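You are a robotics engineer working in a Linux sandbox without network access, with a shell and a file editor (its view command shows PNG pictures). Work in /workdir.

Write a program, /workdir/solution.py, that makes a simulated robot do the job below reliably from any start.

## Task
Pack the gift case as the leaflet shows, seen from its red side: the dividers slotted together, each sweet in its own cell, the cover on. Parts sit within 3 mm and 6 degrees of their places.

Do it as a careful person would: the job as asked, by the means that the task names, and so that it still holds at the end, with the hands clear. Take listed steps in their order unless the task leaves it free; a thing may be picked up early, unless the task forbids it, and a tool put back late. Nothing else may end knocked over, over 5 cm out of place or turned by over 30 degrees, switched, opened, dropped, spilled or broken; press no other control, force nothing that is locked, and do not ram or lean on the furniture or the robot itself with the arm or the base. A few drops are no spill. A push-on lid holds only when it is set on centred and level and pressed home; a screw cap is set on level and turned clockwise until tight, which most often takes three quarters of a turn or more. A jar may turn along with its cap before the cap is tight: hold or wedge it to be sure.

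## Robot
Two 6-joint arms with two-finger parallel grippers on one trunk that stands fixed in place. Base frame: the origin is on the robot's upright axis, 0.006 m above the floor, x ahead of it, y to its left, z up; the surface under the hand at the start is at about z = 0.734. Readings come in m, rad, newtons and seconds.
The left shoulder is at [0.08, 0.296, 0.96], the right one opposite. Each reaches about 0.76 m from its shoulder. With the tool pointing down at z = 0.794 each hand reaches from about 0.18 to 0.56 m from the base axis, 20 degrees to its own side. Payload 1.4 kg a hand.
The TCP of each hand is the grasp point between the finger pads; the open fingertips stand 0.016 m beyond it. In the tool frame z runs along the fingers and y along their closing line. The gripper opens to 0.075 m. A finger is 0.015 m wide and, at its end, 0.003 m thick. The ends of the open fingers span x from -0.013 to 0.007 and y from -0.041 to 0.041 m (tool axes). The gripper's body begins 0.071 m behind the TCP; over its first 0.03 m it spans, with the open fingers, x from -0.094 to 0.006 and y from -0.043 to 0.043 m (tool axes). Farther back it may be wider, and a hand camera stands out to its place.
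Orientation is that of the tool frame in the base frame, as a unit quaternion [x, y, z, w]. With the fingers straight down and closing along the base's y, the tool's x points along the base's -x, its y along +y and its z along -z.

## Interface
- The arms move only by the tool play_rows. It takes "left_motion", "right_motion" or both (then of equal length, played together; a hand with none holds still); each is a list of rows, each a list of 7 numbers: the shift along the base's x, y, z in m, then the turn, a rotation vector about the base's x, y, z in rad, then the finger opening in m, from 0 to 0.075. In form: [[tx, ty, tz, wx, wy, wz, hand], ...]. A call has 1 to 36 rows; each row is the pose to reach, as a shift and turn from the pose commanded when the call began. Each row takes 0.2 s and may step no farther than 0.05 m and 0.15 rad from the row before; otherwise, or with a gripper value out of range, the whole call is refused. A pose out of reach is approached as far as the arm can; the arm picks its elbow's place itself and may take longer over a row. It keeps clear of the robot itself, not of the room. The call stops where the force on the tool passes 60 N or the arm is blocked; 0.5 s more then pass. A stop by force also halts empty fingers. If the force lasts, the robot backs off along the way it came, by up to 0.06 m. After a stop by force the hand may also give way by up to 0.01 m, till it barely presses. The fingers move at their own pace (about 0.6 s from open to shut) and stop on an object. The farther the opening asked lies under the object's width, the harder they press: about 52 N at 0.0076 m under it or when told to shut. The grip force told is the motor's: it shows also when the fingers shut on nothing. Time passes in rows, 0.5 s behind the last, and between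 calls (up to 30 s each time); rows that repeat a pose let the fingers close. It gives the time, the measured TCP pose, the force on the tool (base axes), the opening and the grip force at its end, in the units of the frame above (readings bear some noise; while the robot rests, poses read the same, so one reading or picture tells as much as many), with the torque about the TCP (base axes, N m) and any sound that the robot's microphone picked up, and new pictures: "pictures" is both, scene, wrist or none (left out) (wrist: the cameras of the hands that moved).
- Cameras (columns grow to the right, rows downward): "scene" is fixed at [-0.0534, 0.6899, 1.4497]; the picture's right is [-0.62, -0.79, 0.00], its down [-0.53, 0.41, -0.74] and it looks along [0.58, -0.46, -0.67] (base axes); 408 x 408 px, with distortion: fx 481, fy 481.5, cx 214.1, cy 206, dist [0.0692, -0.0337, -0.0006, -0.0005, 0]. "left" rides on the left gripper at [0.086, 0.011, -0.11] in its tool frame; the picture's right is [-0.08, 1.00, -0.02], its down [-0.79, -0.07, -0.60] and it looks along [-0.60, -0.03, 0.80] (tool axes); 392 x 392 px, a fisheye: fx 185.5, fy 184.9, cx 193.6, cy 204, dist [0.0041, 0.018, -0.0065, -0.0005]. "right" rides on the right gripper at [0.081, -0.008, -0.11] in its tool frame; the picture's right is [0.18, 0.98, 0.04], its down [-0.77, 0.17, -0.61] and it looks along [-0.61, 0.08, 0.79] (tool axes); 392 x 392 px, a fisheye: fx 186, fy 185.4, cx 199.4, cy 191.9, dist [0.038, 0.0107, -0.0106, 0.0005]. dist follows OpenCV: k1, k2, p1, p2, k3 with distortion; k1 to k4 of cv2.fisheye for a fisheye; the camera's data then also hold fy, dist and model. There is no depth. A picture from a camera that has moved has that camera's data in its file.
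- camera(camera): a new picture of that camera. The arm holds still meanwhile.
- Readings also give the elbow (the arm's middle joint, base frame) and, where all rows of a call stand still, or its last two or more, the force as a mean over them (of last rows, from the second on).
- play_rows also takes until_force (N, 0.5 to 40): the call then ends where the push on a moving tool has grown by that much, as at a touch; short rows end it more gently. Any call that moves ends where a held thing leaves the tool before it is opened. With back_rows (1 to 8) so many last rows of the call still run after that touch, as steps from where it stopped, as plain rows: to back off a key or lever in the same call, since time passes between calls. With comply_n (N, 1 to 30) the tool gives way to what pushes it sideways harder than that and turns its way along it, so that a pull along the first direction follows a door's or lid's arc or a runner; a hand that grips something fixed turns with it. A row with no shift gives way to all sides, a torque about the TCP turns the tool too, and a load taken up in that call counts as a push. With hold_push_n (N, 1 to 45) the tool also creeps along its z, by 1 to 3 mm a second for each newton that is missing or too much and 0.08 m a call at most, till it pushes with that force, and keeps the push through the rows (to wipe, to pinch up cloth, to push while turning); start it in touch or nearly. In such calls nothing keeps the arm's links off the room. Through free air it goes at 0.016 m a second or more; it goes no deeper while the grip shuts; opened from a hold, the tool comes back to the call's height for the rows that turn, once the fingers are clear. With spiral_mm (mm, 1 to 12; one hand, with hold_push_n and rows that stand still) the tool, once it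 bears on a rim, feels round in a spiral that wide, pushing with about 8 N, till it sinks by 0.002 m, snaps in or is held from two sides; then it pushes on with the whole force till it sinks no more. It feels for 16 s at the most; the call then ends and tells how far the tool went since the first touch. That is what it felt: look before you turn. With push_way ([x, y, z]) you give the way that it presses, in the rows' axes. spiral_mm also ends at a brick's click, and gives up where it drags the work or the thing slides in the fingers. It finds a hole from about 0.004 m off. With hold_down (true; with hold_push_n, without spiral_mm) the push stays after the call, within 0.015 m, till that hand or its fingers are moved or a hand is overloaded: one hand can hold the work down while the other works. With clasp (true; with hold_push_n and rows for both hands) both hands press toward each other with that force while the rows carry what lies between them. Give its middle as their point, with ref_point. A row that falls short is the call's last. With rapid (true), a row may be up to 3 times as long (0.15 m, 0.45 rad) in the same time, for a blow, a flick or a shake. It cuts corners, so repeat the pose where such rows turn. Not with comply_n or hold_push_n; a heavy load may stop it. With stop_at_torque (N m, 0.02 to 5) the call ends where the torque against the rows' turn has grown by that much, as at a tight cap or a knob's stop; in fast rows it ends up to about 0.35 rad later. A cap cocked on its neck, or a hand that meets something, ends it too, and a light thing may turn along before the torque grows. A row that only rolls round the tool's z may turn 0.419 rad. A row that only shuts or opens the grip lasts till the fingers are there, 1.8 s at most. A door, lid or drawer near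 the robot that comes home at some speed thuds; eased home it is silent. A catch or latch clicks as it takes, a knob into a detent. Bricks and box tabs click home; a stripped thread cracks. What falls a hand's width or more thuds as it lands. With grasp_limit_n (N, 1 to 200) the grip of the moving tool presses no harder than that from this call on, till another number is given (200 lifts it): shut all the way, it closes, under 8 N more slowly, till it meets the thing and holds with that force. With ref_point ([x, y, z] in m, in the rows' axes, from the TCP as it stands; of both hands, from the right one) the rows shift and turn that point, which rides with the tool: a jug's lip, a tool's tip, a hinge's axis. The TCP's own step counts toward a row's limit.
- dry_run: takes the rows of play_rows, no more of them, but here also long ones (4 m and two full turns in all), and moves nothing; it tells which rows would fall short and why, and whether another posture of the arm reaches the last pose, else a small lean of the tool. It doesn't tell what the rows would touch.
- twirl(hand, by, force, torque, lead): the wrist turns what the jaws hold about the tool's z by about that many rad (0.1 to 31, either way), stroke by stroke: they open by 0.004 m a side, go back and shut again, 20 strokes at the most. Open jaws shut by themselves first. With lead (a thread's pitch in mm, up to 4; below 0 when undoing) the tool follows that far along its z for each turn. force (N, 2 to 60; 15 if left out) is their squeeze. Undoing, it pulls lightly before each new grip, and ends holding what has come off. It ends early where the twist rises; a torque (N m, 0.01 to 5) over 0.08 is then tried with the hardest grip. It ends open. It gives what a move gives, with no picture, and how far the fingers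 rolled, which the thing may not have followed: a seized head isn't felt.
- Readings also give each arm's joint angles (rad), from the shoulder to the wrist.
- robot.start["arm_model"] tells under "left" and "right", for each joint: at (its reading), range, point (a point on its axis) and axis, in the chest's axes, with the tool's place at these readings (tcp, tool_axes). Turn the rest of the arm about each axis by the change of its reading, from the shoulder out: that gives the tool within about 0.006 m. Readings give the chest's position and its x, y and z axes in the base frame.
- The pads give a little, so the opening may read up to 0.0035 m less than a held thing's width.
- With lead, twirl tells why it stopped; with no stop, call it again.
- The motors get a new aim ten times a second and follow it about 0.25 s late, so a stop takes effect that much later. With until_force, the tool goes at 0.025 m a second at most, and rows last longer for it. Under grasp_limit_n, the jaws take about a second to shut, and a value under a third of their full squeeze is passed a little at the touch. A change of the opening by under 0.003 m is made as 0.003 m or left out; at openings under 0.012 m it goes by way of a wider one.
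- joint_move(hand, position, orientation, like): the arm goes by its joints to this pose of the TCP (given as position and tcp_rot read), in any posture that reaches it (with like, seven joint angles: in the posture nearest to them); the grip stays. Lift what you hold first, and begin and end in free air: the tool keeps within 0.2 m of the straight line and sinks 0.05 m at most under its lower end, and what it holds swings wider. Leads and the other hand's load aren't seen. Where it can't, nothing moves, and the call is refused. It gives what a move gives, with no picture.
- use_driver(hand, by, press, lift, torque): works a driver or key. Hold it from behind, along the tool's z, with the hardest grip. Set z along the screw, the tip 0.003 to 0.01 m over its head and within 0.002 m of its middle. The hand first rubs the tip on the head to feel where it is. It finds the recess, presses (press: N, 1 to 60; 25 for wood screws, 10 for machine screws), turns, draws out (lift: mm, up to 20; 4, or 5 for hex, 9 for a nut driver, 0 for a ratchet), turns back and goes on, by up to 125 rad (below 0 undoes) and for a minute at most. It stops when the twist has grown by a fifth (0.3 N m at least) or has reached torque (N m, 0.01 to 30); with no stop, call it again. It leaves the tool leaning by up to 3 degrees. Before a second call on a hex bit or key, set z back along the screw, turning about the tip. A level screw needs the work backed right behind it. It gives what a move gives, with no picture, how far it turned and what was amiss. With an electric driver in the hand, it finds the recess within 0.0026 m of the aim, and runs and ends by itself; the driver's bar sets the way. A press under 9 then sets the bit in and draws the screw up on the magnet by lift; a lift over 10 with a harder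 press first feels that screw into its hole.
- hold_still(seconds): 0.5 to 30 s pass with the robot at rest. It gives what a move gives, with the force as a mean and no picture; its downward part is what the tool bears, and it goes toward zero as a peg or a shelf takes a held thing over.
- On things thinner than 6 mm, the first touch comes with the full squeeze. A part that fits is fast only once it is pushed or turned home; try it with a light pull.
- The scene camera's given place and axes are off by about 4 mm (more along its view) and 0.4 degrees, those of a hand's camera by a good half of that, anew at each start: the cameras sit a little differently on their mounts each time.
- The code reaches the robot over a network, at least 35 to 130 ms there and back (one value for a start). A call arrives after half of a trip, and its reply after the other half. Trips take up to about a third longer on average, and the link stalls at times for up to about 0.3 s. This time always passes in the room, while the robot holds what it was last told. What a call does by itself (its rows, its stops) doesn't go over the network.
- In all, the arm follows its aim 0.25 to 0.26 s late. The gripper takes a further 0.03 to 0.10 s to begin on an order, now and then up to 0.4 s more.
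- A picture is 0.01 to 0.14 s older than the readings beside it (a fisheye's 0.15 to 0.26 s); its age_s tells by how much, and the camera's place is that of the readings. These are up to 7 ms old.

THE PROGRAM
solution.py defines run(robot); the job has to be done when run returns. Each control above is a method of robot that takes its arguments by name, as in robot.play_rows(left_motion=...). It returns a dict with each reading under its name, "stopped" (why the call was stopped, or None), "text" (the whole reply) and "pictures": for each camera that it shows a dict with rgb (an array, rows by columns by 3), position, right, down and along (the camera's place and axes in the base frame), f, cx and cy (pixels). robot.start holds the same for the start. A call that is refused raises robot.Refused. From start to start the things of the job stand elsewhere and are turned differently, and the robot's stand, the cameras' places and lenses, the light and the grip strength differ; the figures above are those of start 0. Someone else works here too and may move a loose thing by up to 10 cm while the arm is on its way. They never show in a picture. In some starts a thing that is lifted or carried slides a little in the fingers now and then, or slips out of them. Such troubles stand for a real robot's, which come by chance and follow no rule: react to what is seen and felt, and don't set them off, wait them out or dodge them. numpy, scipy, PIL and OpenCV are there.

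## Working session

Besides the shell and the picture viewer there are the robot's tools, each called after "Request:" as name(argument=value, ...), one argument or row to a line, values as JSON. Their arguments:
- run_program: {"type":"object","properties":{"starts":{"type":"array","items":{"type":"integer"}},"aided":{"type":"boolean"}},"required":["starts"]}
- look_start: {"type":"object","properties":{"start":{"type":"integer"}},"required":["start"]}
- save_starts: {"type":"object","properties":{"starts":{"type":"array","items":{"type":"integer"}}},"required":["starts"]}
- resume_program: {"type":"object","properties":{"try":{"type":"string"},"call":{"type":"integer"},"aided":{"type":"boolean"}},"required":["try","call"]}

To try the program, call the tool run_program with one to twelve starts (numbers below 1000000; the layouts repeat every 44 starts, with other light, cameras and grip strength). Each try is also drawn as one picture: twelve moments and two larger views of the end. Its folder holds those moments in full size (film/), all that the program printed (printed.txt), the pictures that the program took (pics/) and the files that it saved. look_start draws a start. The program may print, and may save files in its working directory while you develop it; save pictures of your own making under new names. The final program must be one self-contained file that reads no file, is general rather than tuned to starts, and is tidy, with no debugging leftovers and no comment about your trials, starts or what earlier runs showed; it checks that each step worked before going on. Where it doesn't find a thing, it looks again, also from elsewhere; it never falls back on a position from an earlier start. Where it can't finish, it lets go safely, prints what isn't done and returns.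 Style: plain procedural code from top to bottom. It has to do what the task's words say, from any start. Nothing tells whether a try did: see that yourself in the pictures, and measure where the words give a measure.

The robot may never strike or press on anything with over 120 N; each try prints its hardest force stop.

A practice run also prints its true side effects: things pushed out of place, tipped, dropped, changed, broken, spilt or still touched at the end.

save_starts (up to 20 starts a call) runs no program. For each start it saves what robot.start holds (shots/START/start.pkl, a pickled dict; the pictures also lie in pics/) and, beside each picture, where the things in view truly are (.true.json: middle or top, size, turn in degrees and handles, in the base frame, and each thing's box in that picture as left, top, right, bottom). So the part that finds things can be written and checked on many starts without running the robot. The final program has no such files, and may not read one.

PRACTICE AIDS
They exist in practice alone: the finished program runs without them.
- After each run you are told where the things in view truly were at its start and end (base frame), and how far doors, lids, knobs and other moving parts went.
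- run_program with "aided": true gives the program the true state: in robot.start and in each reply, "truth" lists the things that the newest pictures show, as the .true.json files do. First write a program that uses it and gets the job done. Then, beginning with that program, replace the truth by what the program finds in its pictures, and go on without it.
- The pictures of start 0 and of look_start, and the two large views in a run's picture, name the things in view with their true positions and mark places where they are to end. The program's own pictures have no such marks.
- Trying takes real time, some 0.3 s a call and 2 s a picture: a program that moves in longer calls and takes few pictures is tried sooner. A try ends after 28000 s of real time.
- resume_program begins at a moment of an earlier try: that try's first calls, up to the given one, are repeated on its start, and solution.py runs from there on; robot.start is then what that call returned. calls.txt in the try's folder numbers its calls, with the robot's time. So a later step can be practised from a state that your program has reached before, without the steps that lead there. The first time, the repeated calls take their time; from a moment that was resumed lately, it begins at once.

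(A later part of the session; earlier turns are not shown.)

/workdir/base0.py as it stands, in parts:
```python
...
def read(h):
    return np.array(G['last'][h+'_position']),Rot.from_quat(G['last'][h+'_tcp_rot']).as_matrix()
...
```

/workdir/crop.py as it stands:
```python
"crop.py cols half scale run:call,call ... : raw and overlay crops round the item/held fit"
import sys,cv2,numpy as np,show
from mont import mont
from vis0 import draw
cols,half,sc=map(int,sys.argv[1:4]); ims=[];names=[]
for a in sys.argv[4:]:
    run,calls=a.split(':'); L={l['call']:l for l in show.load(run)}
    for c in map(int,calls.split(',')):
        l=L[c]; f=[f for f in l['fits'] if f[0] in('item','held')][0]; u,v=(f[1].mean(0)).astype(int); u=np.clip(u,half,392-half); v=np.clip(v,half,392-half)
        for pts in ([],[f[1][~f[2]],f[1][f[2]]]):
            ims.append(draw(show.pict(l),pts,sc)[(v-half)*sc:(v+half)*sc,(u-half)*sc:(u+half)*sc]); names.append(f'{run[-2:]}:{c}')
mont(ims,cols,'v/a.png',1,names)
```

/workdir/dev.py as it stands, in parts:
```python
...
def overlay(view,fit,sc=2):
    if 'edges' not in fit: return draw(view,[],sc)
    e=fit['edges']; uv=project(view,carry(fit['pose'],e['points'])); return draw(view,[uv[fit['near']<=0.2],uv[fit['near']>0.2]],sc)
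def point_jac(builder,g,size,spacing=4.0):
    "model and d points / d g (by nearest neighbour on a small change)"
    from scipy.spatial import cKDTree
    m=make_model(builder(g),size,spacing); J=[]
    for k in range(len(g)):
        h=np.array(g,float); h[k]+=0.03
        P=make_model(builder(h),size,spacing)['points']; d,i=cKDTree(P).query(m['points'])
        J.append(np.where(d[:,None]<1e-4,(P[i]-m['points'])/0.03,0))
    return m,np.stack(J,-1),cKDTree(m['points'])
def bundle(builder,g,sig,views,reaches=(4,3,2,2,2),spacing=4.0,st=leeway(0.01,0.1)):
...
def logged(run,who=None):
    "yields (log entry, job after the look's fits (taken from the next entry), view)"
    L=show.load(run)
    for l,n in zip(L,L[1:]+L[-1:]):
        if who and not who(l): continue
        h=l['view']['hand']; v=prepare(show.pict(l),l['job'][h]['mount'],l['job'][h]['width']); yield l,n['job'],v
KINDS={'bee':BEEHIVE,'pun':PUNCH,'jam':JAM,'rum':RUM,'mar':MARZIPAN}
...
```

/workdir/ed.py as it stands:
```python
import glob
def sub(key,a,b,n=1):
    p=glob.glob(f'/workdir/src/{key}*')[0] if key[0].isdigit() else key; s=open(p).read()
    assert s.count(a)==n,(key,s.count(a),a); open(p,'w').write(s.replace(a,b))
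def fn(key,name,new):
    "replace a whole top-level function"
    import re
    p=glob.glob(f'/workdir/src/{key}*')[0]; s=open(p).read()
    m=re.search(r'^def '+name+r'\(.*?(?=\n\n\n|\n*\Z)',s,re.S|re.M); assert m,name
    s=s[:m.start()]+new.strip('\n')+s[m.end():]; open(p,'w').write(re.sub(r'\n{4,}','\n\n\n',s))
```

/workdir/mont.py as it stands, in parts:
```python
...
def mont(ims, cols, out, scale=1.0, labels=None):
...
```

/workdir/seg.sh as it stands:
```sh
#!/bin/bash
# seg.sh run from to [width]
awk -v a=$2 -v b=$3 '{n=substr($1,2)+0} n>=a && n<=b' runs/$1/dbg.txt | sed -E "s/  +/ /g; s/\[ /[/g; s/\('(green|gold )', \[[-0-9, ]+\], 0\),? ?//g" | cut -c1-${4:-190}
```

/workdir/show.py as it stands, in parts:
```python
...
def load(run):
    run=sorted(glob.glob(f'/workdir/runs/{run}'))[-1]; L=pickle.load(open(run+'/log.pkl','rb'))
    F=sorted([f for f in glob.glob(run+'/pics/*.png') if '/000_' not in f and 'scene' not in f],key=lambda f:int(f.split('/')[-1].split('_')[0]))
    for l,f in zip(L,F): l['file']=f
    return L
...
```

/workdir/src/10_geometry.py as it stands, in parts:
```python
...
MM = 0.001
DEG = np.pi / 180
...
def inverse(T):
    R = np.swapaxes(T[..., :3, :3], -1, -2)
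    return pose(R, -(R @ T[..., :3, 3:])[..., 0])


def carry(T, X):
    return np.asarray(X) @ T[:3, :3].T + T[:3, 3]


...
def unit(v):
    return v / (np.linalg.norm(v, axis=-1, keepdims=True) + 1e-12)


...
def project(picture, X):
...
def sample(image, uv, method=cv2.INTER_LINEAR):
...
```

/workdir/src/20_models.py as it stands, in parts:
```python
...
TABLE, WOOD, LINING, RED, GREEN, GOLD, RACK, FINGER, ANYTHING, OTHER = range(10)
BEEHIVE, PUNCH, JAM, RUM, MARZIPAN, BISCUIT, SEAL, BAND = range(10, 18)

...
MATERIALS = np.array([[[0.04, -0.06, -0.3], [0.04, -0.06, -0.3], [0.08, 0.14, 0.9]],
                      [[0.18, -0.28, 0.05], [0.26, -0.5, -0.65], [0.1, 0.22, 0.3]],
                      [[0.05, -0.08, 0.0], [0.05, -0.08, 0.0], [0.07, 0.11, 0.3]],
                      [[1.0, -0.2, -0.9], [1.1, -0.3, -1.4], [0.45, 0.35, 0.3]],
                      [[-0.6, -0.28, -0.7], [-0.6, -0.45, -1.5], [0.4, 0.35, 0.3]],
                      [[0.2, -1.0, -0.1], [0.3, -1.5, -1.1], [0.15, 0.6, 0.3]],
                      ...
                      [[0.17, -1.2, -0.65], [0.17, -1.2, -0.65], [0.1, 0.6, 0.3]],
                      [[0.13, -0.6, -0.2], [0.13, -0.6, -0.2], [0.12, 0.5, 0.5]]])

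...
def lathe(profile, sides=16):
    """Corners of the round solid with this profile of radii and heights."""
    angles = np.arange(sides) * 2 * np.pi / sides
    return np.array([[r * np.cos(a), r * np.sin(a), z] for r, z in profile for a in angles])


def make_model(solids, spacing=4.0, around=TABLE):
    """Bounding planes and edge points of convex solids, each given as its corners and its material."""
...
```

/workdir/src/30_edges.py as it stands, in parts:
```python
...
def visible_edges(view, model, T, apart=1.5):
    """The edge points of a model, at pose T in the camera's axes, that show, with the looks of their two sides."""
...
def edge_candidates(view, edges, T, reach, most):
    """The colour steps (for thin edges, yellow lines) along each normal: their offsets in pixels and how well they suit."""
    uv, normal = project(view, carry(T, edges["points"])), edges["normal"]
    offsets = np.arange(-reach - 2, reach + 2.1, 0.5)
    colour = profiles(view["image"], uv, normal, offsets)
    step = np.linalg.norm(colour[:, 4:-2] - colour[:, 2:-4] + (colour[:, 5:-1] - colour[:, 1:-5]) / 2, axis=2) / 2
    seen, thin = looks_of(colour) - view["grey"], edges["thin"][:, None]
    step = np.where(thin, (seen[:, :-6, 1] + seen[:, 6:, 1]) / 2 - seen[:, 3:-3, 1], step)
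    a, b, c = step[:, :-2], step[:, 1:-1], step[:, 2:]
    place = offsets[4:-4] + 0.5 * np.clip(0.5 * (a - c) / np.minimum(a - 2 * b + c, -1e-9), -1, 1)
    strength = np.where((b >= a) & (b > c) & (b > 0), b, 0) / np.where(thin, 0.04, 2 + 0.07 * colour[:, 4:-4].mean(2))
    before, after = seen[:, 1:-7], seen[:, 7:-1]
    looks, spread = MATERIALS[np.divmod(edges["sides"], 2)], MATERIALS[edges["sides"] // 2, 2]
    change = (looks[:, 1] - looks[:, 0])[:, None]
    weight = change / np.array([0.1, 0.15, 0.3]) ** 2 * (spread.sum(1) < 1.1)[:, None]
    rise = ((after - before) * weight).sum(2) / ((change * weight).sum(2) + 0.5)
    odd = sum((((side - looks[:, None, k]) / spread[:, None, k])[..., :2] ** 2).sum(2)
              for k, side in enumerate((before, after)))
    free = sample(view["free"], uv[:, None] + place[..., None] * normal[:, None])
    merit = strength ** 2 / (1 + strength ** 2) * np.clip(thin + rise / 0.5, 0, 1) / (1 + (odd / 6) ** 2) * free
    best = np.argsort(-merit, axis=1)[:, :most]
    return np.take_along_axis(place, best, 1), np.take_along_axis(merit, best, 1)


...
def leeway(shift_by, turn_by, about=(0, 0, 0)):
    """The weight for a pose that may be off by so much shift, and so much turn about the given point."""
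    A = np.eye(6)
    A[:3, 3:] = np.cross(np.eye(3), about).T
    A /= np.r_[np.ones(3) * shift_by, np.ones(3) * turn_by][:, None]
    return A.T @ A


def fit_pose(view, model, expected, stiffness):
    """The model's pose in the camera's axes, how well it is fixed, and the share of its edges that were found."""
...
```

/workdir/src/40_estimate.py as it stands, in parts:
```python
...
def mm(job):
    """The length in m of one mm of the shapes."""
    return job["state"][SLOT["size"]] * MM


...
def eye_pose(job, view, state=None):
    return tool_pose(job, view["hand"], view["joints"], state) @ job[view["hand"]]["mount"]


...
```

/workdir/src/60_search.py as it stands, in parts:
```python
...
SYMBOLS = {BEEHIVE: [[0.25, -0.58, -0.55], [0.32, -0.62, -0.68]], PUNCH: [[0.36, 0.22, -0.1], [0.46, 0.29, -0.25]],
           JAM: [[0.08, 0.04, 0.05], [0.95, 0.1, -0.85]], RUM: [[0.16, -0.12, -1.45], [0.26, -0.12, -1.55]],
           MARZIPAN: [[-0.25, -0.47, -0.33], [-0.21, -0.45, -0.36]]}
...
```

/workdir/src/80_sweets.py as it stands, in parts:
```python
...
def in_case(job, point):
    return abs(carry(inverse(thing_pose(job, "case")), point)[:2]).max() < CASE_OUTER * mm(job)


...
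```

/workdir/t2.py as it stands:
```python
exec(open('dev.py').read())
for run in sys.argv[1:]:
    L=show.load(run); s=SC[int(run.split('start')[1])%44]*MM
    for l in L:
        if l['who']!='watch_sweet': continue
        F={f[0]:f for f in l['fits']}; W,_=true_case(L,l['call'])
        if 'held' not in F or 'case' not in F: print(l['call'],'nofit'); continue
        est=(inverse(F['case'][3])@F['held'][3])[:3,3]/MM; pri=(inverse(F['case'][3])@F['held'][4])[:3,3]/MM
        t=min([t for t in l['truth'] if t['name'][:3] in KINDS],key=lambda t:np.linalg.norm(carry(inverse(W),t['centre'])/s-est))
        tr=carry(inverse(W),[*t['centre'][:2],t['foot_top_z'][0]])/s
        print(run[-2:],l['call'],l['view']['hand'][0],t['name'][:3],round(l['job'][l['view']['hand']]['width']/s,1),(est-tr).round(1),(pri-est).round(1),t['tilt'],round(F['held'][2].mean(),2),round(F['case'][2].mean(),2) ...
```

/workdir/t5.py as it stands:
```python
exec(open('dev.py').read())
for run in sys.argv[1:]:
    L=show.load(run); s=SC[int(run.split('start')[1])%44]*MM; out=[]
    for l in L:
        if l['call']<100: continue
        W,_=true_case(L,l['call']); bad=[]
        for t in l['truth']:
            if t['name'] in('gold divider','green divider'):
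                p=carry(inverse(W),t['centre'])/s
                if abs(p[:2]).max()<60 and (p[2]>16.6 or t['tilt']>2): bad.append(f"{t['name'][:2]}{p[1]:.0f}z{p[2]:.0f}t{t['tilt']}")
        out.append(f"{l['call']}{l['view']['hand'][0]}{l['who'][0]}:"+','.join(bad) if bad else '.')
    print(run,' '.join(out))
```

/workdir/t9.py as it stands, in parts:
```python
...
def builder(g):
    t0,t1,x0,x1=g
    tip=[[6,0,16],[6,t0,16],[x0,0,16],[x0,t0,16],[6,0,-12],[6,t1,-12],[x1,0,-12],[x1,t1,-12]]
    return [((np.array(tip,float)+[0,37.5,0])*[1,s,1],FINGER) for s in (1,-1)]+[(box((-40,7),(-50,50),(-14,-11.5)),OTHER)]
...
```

```bash
cd /workdir
python3 - <<'E'
from ed import *
sub('20','BISCUIT, SEAL, BAND = range(10, 18)','BISCUIT, SEAL, BAND, CUP, CLUTTER = range(10, 20)')
sub('20','''[0.12, 0.5, 0.5]]])''','''[0.12, 0.5, 0.5]],
                      [[0.2, -0.3, -0.5], [0.2, -0.3, -0.5], [1.1, 1.1, 1.1]],
                      [[0.0, -0.3, -0.5], [0.0, -0.3, -0.5], [1.1, 1.1, 1.1]]])''')
sub('30','np.clip(thin + rise / 0.5, 0, 1)','np.clip((thin | ~weight.any(2)) + rise / 0.5, 0, 1)')
sub('dev.py','make_model(builder(g),size,spacing)','make_model(builder(g),spacing,AROUND)')
sub('dev.py','make_model(builder(h),size,spacing)','make_model(builder(h),spacing,AROUND)')
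E
cat > t6.py <<'E'
exec(open('dev.py').read())
D={k:[] for k in SYMBOLS}
for run in ('014_start20','014_start24','014_start30','015_start20','015_start21'):
    seen={}
    for l,_,v in logged(run,lambda l:any(f[0]=='item' for f in l['fits']) and 'cover' not in l['who']):
        f=[f for f in l['fits'] if f[0]=='item'][0]; job=l['job']; T=f[3]
        if len(f[2])>90: continue
        p=carry(eye_pose(job,v),T[:3,3]*mm(job)/MM)
        t=min([t for t in l['truth'] if t['name'][:3] in KINDS],key=lambda t:np.linalg.norm(t['centre'][:2]-p[:2]))
        if np.linalg.norm(t['centre'][:2]-p[:2])>0.02: continue
        key=(tuple(t['centre']),round(np.degrees(np.arccos(unit(inverse(T)[:3,3])[2]))/6)); seen[key]=seen.get(key,0)+1
        if seen[key]>1: continue
        v={k:x for k,x in v.items()}; v.update(run=run,call=l['call'],truth=t,inside=in_case(job,p),case=([g[3] for g in l['fits'] if g[0]=='case']+[None])[0])
        D[KINDS[t['name'][:3]]].append([v,T,1,T])
print({k:len(x) for k,x in D.items()}); pickle.dump(D,open('/tmp/sw.pkl','wb'))
E
python3 t6.py
cat > t7.py <<'E'
exec(open('dev.py').read())
AROUND=CLUTTER
D=pickle.load(open('/tmp/sw.pkl','rb'))
MATERIALS[[BEEHIVE,PUNCH,RUM,MARZIPAN],2,:2]*=2.5
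arc=np.radians([-25,0,20,40,60,80])
def L(parts): return [(lathe(p),m) for p,m in parts]
B={BEEHIVE:(lambda g:L([([(g[0],0),(g[1],5),(g[2],12),(g[3],20),(g[4],26),(3.5,g[5])],BEEHIVE)]),[17,17.5,16.2,12.5,7.5,30]),
 PUNCH:(lambda g:L([([(g[0],10),(g[0],g[1]-1.5),(g[0]-1.5,g[1])],PUNCH),([(g[2],0),(g[3],g[4])],CUP)]),[15.6,23,14.5,17,11]),
 JAM:(lambda g:L([([(g[0],15),(g[0],g[1]+0.05)],JAM),([(g[3],0),(g[2],3),(g[2],g[1]-3),(g[4],g[1])],CUP),([(g[2]+0.05,g[5]),(g[2]+0.05,g[6])],JAM)]),[9.15,21.6,17,16,16,9,12]),
 RUM:(lambda g:L([(zip(g[0]*np.cos(arc),g[1]+(g[2]-g[1])*np.sin(arc)),RUM),([(g[3],0),(g[4],g[5])],CUP)]),[13.5,14.7,29,14.5,17,11]),
 MARZIPAN:(lambda g:L([(zip(g[0]*np.cos(arc),g[1]+(g[2]-g[1])*np.sin(arc)),MARZIPAN),([(g[3],0),(g[4],g[5])],CUP)]),[16.2,13,28,14.5,17,11])}
ims=[]
for k,(b,g) in B.items():
    g=bundle(b,g,[2]*len(g),D[k],(4,4,3,3,2,2,2),3,leeway(np.array([2,2,1])*MM,0.1*DEG)); m=make_model(b(g),3,CLUTTER); S={}
    for v,T,_,_ in D[k]:
        e=visible_edges(v,m,T); uv=project(v,carry(T,e['points']))
        for j,sg in enumerate((-1.5,1.5)):
            c=sample(v['looks'],uv+sg*e['normal'])
            for mat in set(e['sides'][:,j]//2): S.setdefault(mat,[]).append(c[e['sides'][:,j]//2==mat])
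    for mat in S: c=np.concatenate(S[mat]); print('   ',mat,np.percentile(c,[10,50,90],axis=0).T.round(2).tolist())
    V=sorted(D[k],key=lambda V:-unit(inverse(V[1])[:3,3])[2])
    for i in np.linspace(0,len(V)-1,7).astype(int):
        v,T=V[i][:2]; f=fit_pose(v,m,T,leeway(2*MM,0.1*DEG)); u,w=np.clip(project(v,carry(T,[0,0,0.013])).astype(int),36,356); ims.append(overlay(v,f,3)[(w-36)*3:(w+36)*3,(u-36)*3:(u+36)*3])
mont(ims,7,'v/a.png',1)
E
python3 t7.py
```

```text
{10: 56, 11: 82, 12: 46, 13: 40, 14: 36}
[17.81 17.53 15.62 11.76  7.   29.06] 0.259 sd [0.08 0.07 0.08 0.11 0.16 0.16]
    10 [[0.15, 0.27, 0.39], [-0.96, -0.71, -0.49], [-1.19, -0.62, -0.28]]
    19 [[0.07, 0.14, 0.26], [-0.97, -0.48, -0.13], [-1.45, -0.85, -0.24]]
[15.62 23.54 14.8  16.78 10.66] 0.218 sd [0.05 0.16 0.11 0.15 0.68]
    19 [[0.07, 0.23, 0.48], [-0.52, -0.17, 0.03], [-1.27, -0.73, -0.24]]
    18 [[0.01, 0.15, 0.29], [-0.57, -0.17, 0.02], [-1.16, -0.73, -0.19]]
    11 [[0.31, 0.51, 0.66], [0.07, 0.22, 0.36], [-0.53, 0.01, 0.3]]
[ 9.14 21.45 17.01 16.19 15.94 10.24 13.03] 0.277 sd [0.04 0.19 0.05 0.15 0.08 0.21 0.22]
    18 [[0.04, 0.13, 0.3], [-0.91, -0.14, -0.03], [-0.86, 0.04, 0.46]]
    19 [[0.05, 0.14, 0.27], [-0.85, -0.34, -0.14], [-1.16, -0.67, -0.29]]
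    12 [[0.24, 0.96, 1.49], [-1.0, -0.24, 0.13], [-1.31, -0.81, -0.3]]
[13.6  14.79 29.06 15.03 17.06 13.8 ] 0.333 sd [0.05 0.35 0.22 0.12 0.06 0.25]
    18 [[0.09, 0.15, 0.21], [-0.78, -0.42, -0.16], [-1.5, -1.01, -0.63]]
    19 [[0.02, 0.08, 0.18], [-0.63, -0.23, -0.06], [-1.24, -0.67, -0.29]]
    13 [[0.24, 0.38, 0.47], [-0.96, -0.6, -0.17], [-1.87, -1.53, -1.19]]
[16.31 13.65 29.09 15.03 17.88 10.49] 0.21 sd [0.06 0.37 0.25 0.17 0.09 0.44]
    18 [[-0.1, 0.01, 0.47], [-0.91, -0.56, -0.27], [-2.08, -1.14, -0.53]]
    19 [[-0.02, 0.06, 0.18], [-0.84, -0.43, -0.06], [-1.43, -0.92, -0.25]]
    14 [[-0.21, -0.17, -0.11], [-0.84, -0.64, -0.54], [-0.75, -0.37, -0.15]]
```

View /workdir/v/a.png

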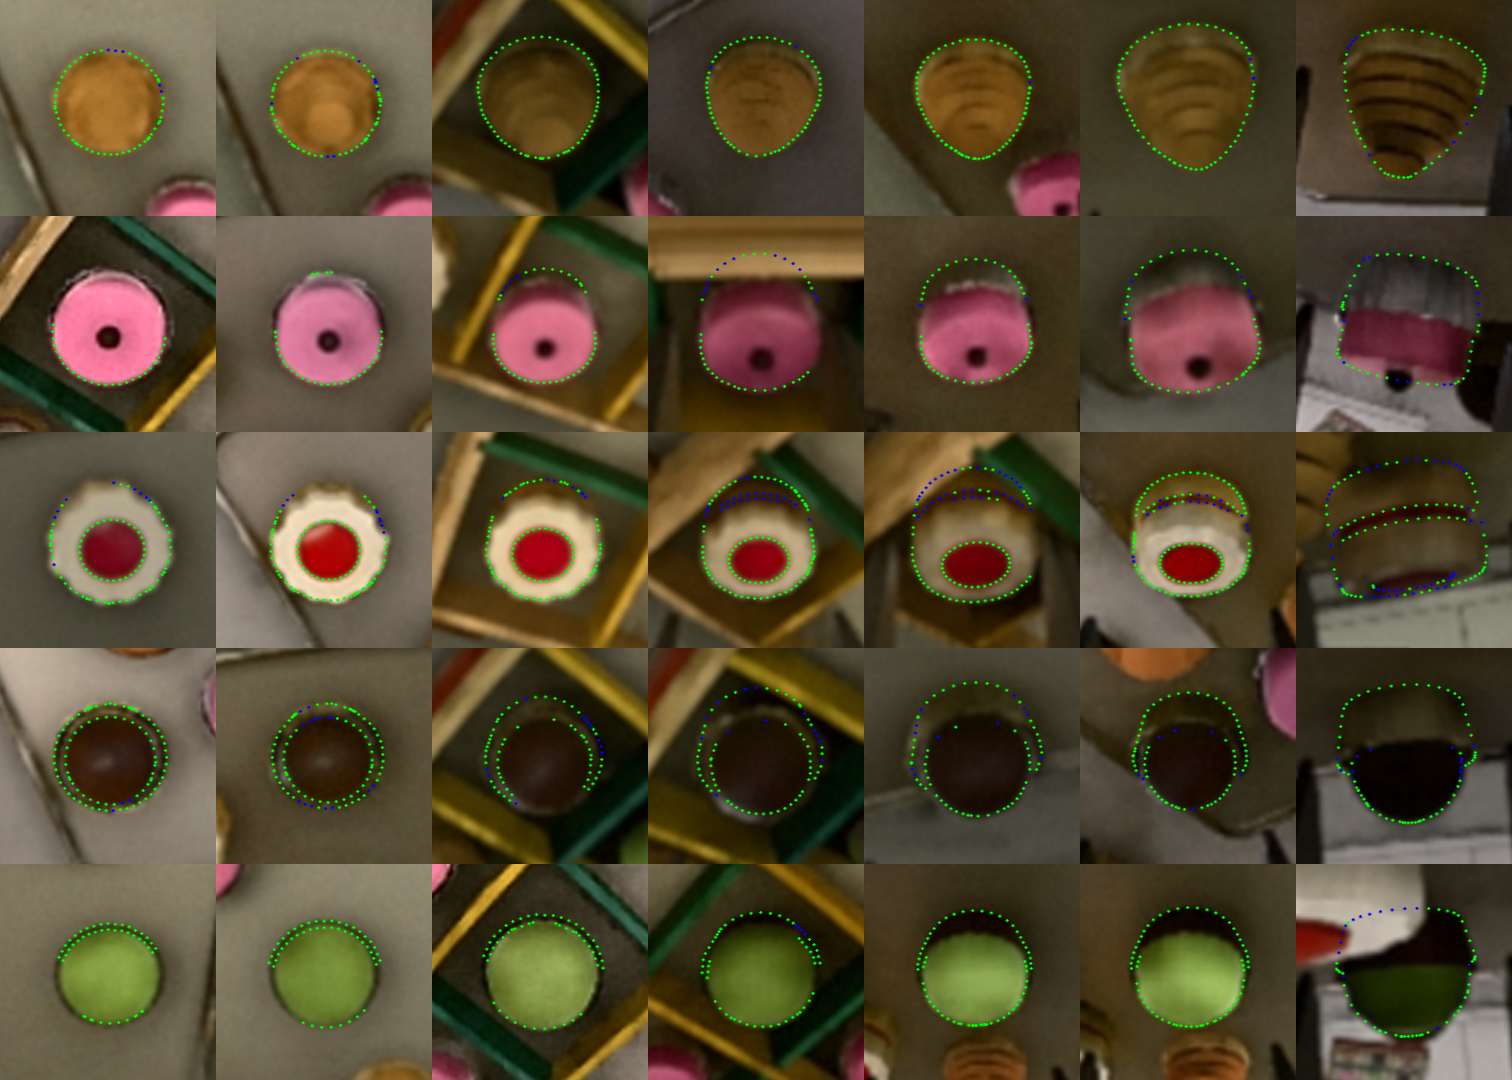

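```bash
cd /workdir && ls && wc -l src/*.py && cat build.sh && cat x.py && cat src/00_head.py src/10_geometry.py src/20_models.py
```

```text
__pycache__
base0.py
build.sh
cal.pkl
crop.py
dbg.py
dev.py
ed.py
kin.py
lib.py
mont.py
names.py
old_30_edges.py
pics
runs
seg.sh
shots
show.py
solution.py
src
start0
t1.py
t10.py
t2.py
t3.py
t4.py
t5.py
t6.py
t7.py
t8.py
t9.py
tries.py
truth.py
v
vis0.py
x.py
x1.py
x2.py
xbase.py
    6 src/00_head.py
  171 src/10_geometry.py
  139 src/20_models.py
  170 src/30_edges.py
  117 src/40_estimate.py
  160 src/50_motion.py
  115 src/60_search.py
  125 src/65_survey.py
  250 src/70_dividers.py
  175 src/80_sweets.py
  117 src/85_cover.py
   25 src/90_run.py
 1570 total
#!/bin/bash
# build.sh dev [extra files] | final
cd /workdir
if [ "$1" = final ]; then cat src/[0-9]*.py | grep -v '^ *DEBUG(' > solution.py; else shift; cat src/[0-9]*.py "$@" dbg.py > solution.py; fi
python3 -m py_compile solution.py && wc -l solution.py
def TRUE(n,k=0): return DSTATE['truth'][n][k]
def INCASE(t):
    c=TRUE('gift case'); W=shift(*c['centre'][:2],c['foot_top_z'][0])@spin('z',(c['yaw']+90)*DEG); return carry(inverse(W),t['centre'])/(c['size'][0]/184)
def REL(names):
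    if 'gift case' not in DSTATE['truth']: return []
    return [(t['name'][:5],INCASE(t).round().astype(int).tolist(),t['tilt']) for n in DSTATE['truth'] for t in DSTATE['truth'][n] if any(x in n for x in names) and abs(INCASE(t)).max()<100]
def NEAR(p):
    if 'gift case' not in DSTATE['truth']: return ''
    t=min([t for n in DSTATE['truth'] for t in DSTATE['truth'][n] if n[:3] in ('bee','pun','jam','rum','mar')],key=lambda t:np.linalg.norm(t['centre']-p)); return (t['name'][:5],INCASE(t).round(1).tolist(),t['tilt'])
import cv2
import numpy as np
from scipy.optimize import linear_sum_assignment
from scipy.spatial import ConvexHull
from scipy.spatial.transform import Rotation

# ---------------------------------------------------------------- rigid motions

MM = 0.001
DEG = np.pi / 180


def turn(v):
    return Rotation.from_rotvec(np.reshape(v, (-1, 3))).as_matrix().reshape(np.shape(v) + (3,))


def turn_vector(R):
    return Rotation.from_matrix(R.reshape(-1, 3, 3)).as_rotvec().reshape(R.shape[:-1])


def pose(R=np.eye(3), p=(0, 0, 0)):
    R, p = np.asarray(R), np.asarray(p)
    T = np.zeros(np.broadcast_shapes(R.shape[:-2], p.shape[:-1]) + (4, 4))
    T[..., :3, :3], T[..., :3, 3], T[..., 3, 3] = R, p, 1
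    return T


def shift(x=0.0, y=0.0, z=0.0):
    return pose(p=np.stack(np.broadcast_arrays(x, y, z), -1))


def spin(axis, angle):
    """The turn about the x, y or z axis; angle may be an array."""
    i, j = {"x": (1, 2), "y": (2, 0), "z": (0, 1)}[axis]
    T = np.tile(np.eye(4), np.shape(angle) + (1, 1))
    T[..., i, i] = T[..., j, j] = np.cos(angle)
    T[..., j, i] = np.sin(angle)
    T[..., i, j] = -np.sin(angle)
    return T


def inverse(T):
    R = np.swapaxes(T[..., :3, :3], -1, -2)
    return pose(R, -(R @ T[..., :3, 3:])[..., 0])


def carry(T, X):
    return np.asarray(X) @ T[:3, :3].T + T[:3, 3]


def from_six(x):
    return pose(turn(x[..., 3:6]), x[..., :3])


def to_six(T):
    return np.concatenate([T[..., :3, 3], turn_vector(T[..., :3, :3])], -1)


def unit(v):
    return v / (np.linalg.norm(v, axis=-1, keepdims=True) + 1e-12)


def heading(T):
    return np.arctan2(T[1, 0], T[0, 0])


def wrap(angle, period=2 * np.pi):
    return (angle + period / 2) % period - period / 2


def pointing(yaw, pitch=0.0, lean=0.0):
    """The tool pointing down, its camera facing yaw, its fingers swung ahead by pitch and to the left by lean."""
    return spin("z", yaw) @ spin("x", lean) @ spin("y", np.pi - np.asarray(pitch))


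# ---------------------------------------------------------------- cameras

def project(picture, X):
    k = picture["dist"]
    x, y, z = X[..., 0], X[..., 1], X[..., 2]
    if picture["model"] == "fisheye":
        r = np.hypot(x, y) + 1e-12
        t = np.arctan2(r, z)
        t2 = np.minimum(t * t, 2.2)
        s = t * (1 + t2 * (k[0] + t2 * (k[1] + t2 * (k[2] + t2 * k[3])))) / r
        a, b = x * s, y * s
    else:
        x, y = x / np.maximum(z, MM), y / np.maximum(z, MM)
        r2 = np.minimum(x * x + y * y, 1)
        s = 1 + r2 * (k[0] + r2 * (k[1] + r2 * k[4]))
        a = x * s + 2 * k[2] * x * y + k[3] * (r2 + 2 * x * x)
        b = y * s + k[2] * (r2 + 2 * y * y) + 2 * k[3] * x * y
    return np.stack([picture["f"] * a + picture["cx"], picture["fy"] * b + picture["cy"]], -1)


def rays(picture, uv):
    """Unit directions, in the camera's axes, of the pixels of a hand's fisheye."""
    uv, k = np.asarray(uv, float), picture["dist"]
    a = (uv[..., 0] - picture["cx"]) / picture["f"]
    b = (uv[..., 1] - picture["cy"]) / picture["fy"]
    t = d = np.hypot(a, b) + 1e-12
    for _ in range(10):
        t2 = np.minimum(t * t, 2.2)
        t = d / (1 + t2 * (k[0] + t2 * (k[1] + t2 * (k[2] + t2 * k[3]))))
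    return np.stack([a / d * np.sin(t), b / d * np.sin(t), np.cos(t)], -1)


def camera_pose(picture):
    U, _, V = np.linalg.svd(np.c_[picture["right"], picture["down"], picture["along"]])
    return pose(U @ V, picture["position"])


def sample(image, uv, method=cv2.INTER_LINEAR):
    if uv.size == 0:
        return np.zeros(uv.shape[:-1] + image.shape[2:], image.dtype)
    grid = np.clip(uv, -9, 9999).reshape(len(uv), -1, 2).astype(np.float32)
    layers = image.reshape(image.shape[:2] + (-1,))
    values = [cv2.remap(layers[..., k], grid, None, method) for k in range(layers.shape[2])]
    return np.stack(values, -1).reshape(uv.shape[:-1] + image.shape[2:])


# ---------------------------------------------------------------- arm kinematics

def arm_links(start, hand):
    """Link lengths and joint limits, taken from the arm model."""
    model = start["arm_model"][hand]
    point, axis = np.array(model["point"]), np.array(model["axis"])
    tool = np.array(model["tool_axes"])
    wrist = point[5] + axis[5] * ((point[4] - point[5]) @ axis[5])
    upper, fore = point[3] - point[1], point[4] - point[3]
    limits = np.delete(np.array(model["range"]), 2, 0)
    return {
        "side": 1 if hand == "right" else -1,
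        "root": np.r_[point[0, :2], start["chest position"][2] + point[1, 2]],
        "offset": np.linalg.norm((point[1] - point[0])[:2]),
        "upper": np.linalg.norm(upper),
        "fore": np.linalg.norm(fore),
        "crank": model["at"][3] - np.arccos(unit(upper) @ unit(fore)),
        "wrist": np.linalg.norm(wrist - point[4]),
        "tcp": tool @ (np.array(model["tcp"]) - wrist) * [1, 0, 1],
        "low": limits[:, 0],
        "high": limits[:, 1],
    }


def tool_at(links, q):
    """Tool pose for joint angles (arrays of them too)."""
    q1, q2, q3, q4, q5, q6 = np.moveaxis(q, -1, 0)
    side = links["side"]
    angles = np.stack([q2, q2 + q3 - links["crank"], q2 + q3 + q4], -1)
    lengths = [links["upper"], links["fore"], links["wrist"]]
    return (shift(*links["root"]) @ spin("z", side * q1)
            @ shift(links["offset"] + np.sin(angles) @ lengths, 0, np.cos(angles) @ lengths)
            @ spin("y", angles[..., 2]) @ spin("x", side * (q5 - np.pi / 2)) @ spin("z", side * q6)
            @ shift(*links["tcp"]))


def joints_for(links, T):
    """Joint angles for tool poses, and the room (in m; 0.2 m to a radian) that is left to the nearest limit."""
    side = links["side"]
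    wrist = T[..., :3, 3] - T[..., :3, :3] @ links["tcp"] - links["root"]
    azimuth = np.arctan2(wrist[..., 1], wrist[..., 0])
    R = spin("z", -azimuth) @ T
    pitch = np.arctan2(R[..., 0, 2], R[..., 2, 2]) % (2 * np.pi)
    q5 = np.pi / 2 - side * np.arcsin(np.clip(R[..., 1, 2], -1, 1))
    q6 = side * np.arctan2(R[..., 1, 0], R[..., 1, 1])
    out = np.hypot(wrist[..., 0], wrist[..., 1]) - links["offset"] - links["wrist"] * np.sin(pitch)
    up = wrist[..., 2] - links["wrist"] * np.cos(pitch)
    a, b, span = links["upper"], links["fore"], np.hypot(out, up)
    bend = np.arccos(np.clip((span ** 2 - a * a - b * b) / (2 * a * b), -1, 1))
    q2 = np.arctan2(out, up) - np.arctan2(b * np.sin(bend), a + b * np.cos(bend))
    q3 = bend + links["crank"]
    q = np.stack([side * azimuth, q2, q3, pitch - q2 - q3, q5, q6], -1)
    room = 0.2 * np.minimum(q - links["low"], links["high"] - q).min(-1)
    return q, np.minimum(room, a + b - span)


# ---------------------------------------------------------------- shapes of the parts (mm, at size 1)

TABLE, WOOD, LINING, RED, GREEN, GOLD, RACK, FINGER, ANYTHING, OTHER = range(10)
BEEHIVE, PUNCH, JAM, RUM, MARZIPAN, BISCUIT, SEAL, BAND, CUP, CLUTTER = range(10, 20)

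# Looks of each material against the table (see looks_of): on level faces, on upright faces, and how much they vary.
MATERIALS = np.array([[[0.04, -0.06, -0.3], [0.04, -0.06, -0.3], [0.08, 0.14, 0.9]],
                      [[0.18, -0.28, 0.05], [0.26, -0.5, -0.65], [0.1, 0.22, 0.3]],
                      [[0.05, -0.08, 0.0], [0.05, -0.08, 0.0], [0.07, 0.11, 0.3]],
                      [[1.0, -0.2, -0.9], [1.1, -0.3, -1.4], [0.45, 0.35, 0.3]],
                      [[-0.6, -0.28, -0.7], [-0.6, -0.45, -1.5], [0.4, 0.35, 0.3]],
                      [[0.2, -1.0, -0.1], [0.3, -1.5, -1.1], [0.15, 0.6, 0.3]],
                      [[0.27, -0.4, -0.2], [0.35, -0.6, -0.9], [0.16, 0.35, 0.3]],
                      [[0.0, 0.0, -1.0], [0.0, 0.0, -1.0], [0.3, 0.3, 0.3]],
                      [[0.08, -0.15, 0.0], [0.08, -0.15, 0.0], [0.22, 0.3, 0.7]],
                      [[0.0, 0.0, 0.0], [0.0, 0.0, 0.0], [9, 9, 9]],
                      [[0.37, -0.85, -0.4], [0.37, -0.85, -0.4], [0.11, 0.4, 0.35]],
                      [[0.53, 0.27, 0.1], [0.53, 0.27, 0.1], [0.17, 0.2, 0.45]],
                      [[1.6, 0.3, -0.95], [1.6, 0.3, -0.95], [0.6, 0.5, 0.35]],
                      [[0.37, -0.4, -1.3], [0.37, -0.4, -1.3], [0.13, 0.3, 0.3]],
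                      [[-0.22, -0.55, -0.1], [-0.22, -0.55, -0.1], [0.1, 0.28, 0.45]],
                      [[0.08, -0.12, 0.3], [0.08, -0.12, 0.3], [0.2, 0.2, 0.3]],
                      [[0.17, -1.2, -0.65], [0.17, -1.2, -0.65], [0.1, 0.6, 0.3]],
                      [[0.13, -0.6, -0.2], [0.13, -0.6, -0.2], [0.12, 0.5, 0.5]],
                      [[0.2, -0.3, -0.5], [0.2, -0.3, -0.5], [1.1, 1.1, 1.1]],
                      [[0.0, -0.3, -0.5], [0.0, -0.3, -0.5], [1.1, 1.1, 1.1]]])

CASE_INNER, CASE_OUTER, CASE_FLOOR, CASE_STEP, CASE_TOP = 82.9, 92.0, 5.8, 18.3, 27.1
CELL = 56.2
DIVIDER_LENGTH = {GREEN: 169.5, GOLD: 164.0, OTHER: 176.0}
DIVIDER_HEIGHT, DIVIDER_THICKNESS, NOTCH = 20.2, 3.0, 4.0
TRAY_FLOOR, SWEET_RADIUS, SWEET_HEIGHT = 4.0, 17.9, 30.0
COVER_PLATE, COVER_TOP, KNOB = 27.3, 47.3, 13.0
RACK_SIZE, RACK_SLOTS, RACK_SEAT = (112.5, 201.0, 12.0), (-45.2, -15.1, 15.1, 45.2), 6.0


def box(x, y, z):
    return np.array([[a, b, c] for a in x for b in y for c in z], float)


def lathe(profile, sides=16):
    """Corners of the round solid with this profile of radii and heights."""
    angles = np.arange(sides) * 2 * np.pi / sides
    return np.array([[r * np.cos(a), r * np.sin(a), z] for r, z in profile for a in angles])


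def make_model(solids, spacing=4.0, around=TABLE):
    """Bounding planes and edge points of convex solids, each given as its corners and its material."""
    planes, points, tangents = [], [], []
    for corners, material in solids:
        sides = np.unique(ConvexHull(corners).equations.round(5), axis=0)
        planes.append(sides * [1, 1, 1, MM])
        touches = (np.abs(corners @ sides[:, :3].T + sides[:, 3]) < 0.01).astype(int)
        for i, j in zip(*np.nonzero(np.triu(touches @ touches.T >= 2, 1))):
            edge = corners[j] - corners[i]
            count = int(np.linalg.norm(edge) / spacing) + 1 if material not in (ANYTHING, OTHER) else 0
            points.append(corners[i] + (np.arange(count)[:, None] + 0.5) / max(count, 1) * edge)
            tangents.append(np.tile(unit(edge), (count, 1)))
    most = max(map(len, planes))
    points, first = np.unique(np.concatenate(points).round(3), axis=0, return_index=True)
    return {"planes": np.array([np.resize(p, (most, 4)) for p in planes]),
            "materials": np.array([material for _, material in solids]), "around": around,
            "points": points * MM, "tangents": np.concatenate(tangents)[first]}


def placed(solids, T):
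    """The solids moved by a pose whose shift is in mm."""
    return [(carry(T, corners), material) for corners, material in solids]


def mitred_walls(profile, materials):
    wall = np.array([[-r, s * r, z] for r, z in profile for s in (1, -1)], float)
    return [(carry(spin("z", k * np.pi / 2), wall), material) for k, material in enumerate(materials)]


def case_solids():
    """The case and the corner blocks that hold it: the origin is on the table, x points away from the red side."""
    rim = [(CASE_INNER, 3), (CASE_INNER, CASE_TOP), (86.6, CASE_TOP), (88, 25.1), (88, 3)]
    step = [(r, z) for r in (88, CASE_OUTER) for z in (CASE_FLOOR, CASE_STEP)]
    foot = [(r, z) for r in (88, CASE_OUTER) for z in (0, CASE_FLOOR)]
    solids = mitred_walls(rim, [WOOD] * 4) + mitred_walls(step, [RED] + [WOOD] * 3) + mitred_walls(foot, [WOOD] * 4)
    solids.append((box((-CASE_INNER, CASE_INNER), (-CASE_INNER, CASE_INNER), (0, CASE_FLOOR)), LINING))
    block = [(box((64, 106), (92, 106), (0, 10)), OTHER), (box((92, 106), (64, 106), (0, 10)), OTHER)]
    return solids + [solid for k in range(4) for solid in placed(block, spin("z", k * np.pi / 2))]


def divider_solids(material):
    """A divider along x, its origin in the middle of its lower edge; green is notched above, gold below."""
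    end, half, thick = DIVIDER_LENGTH[material] / 2, DIVIDER_HEIGHT / 2, (-DIVIDER_THICKNESS / 2, DIVIDER_THICKNESS / 2)
    whole, notched = ((0, half), (half, 2 * half)) if material == GREEN else ((half, 2 * half), (0, half))
    near, far = (CELL - NOTCH) / 2, (CELL + NOTCH) / 2
    pieces = [box(x, thick, notched) for x in ((-end, -far), (-near, near), (far, end))]
    return [(corners, material) for corners in pieces + [box((-end, end), thick, whole)]]


def slot_pose(slot):
    return shift(RACK_SLOTS[slot], 0, RACK_SEAT) @ spin("z", np.pi / 2)


def rack_solids():
    x, y, z = RACK_SIZE
    return [(box((-x / 2, x / 2), (-y / 2, y / 2), (0, z)), RACK)]


def sweet_solids(kind):
    """The part of a sweet that tells its kind, and its cup or base."""
    arc = np.radians([-22, 0, 20, 40, 60, 80])
    cup = ([(14.5, 0), (17, 11)], ANYTHING)
    parts = {BEEHIVE: [([(16.3, 0), (17.2, 7), (14.5, 15), (10, 23), (3.5, 29.5)], BEEHIVE)],
             PUNCH: [([(15.6, 6), (15.6, 22), (13.6, 24)], PUNCH), cup],
             JAM: [([(9.15, 5), (9.15, 21.65)], JAM), ([(16.2, 18.6), (16.2, 21.6)], BISCUIT), ([(16.15, 0), (16.15, 18.6)], OTHER)],
             RUM: [(zip(13.5 * np.cos(arc), 14.7 + 14.4 * np.sin(arc)), RUM), cup],
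             MARZIPAN: [(zip(16.2 * np.cos(arc), 15.2 + 12.9 * np.sin(arc)), MARZIPAN), cup]}[kind]
    return [(lathe(profile), material) for profile, material in parts]


def cover_solids():
    """All that shows of the clear cover is the gold seal on its knob, and from outside the gold band round its top."""
    band = [(r, z) for r in (91.5, 92.1) for z in (COVER_PLATE - 6, COVER_PLATE + 0.05)]
    body, seal = box((-91.5, 91.5), (-91.5, 91.5), (0, COVER_PLATE)), lathe([(KNOB, COVER_TOP - 0.5), (KNOB, COVER_TOP)], 24)
    return mitred_walls(band, [BAND] * 4) + [(body, ANYTHING), (seal, SEAL)]


def fingertip_solids(opening):
    """The ends of both fingers in tool axes; the opening is in mm."""
    tip = np.r_[box((6, -4.4), (0, 2.65), [15]), box((6, -30), (0, 7.5), [-12])] + [0, opening / 2, 0]
    return [(tip * [1, s, 1], FINGER) for s in (1, -1)] + [(box((-40, 7), (-50, 50), (-14, -11.5)), OTHER)]


def hand_solids(opening):
    """Corners of the fingers and the gripper's body in tool axes (m)."""
    tip = [[6, 0, 16], [6, 3, 16], [-7, 0, 16], [-7, 3, 16]]
    waist = [[6, 1.5, -15], [6, 8, -15], [-36, 1.5, -15], [-36, 8, -15]]
    root = [[6, 4, -69], [6, 24, -49], [6, 24, -69], [-60, 3, -39], [-60, 18, -39], [-60, 4, -69], [-60, 24, -69]]
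    finger = [np.array(tip + waist), np.array(waist + root), box((-95, -60), (4, 24), (-69, -48))]
    solids = [(part * MM + [0, opening / 2, 0]) * [1, s, 1] for part in finger for s in (1, -1)]
    return solids + [box((-95, 6), (-50, 50), (-90, -63)) * MM, box((-75, -14), (-33, 33), (-190, -90)) * MM]
```

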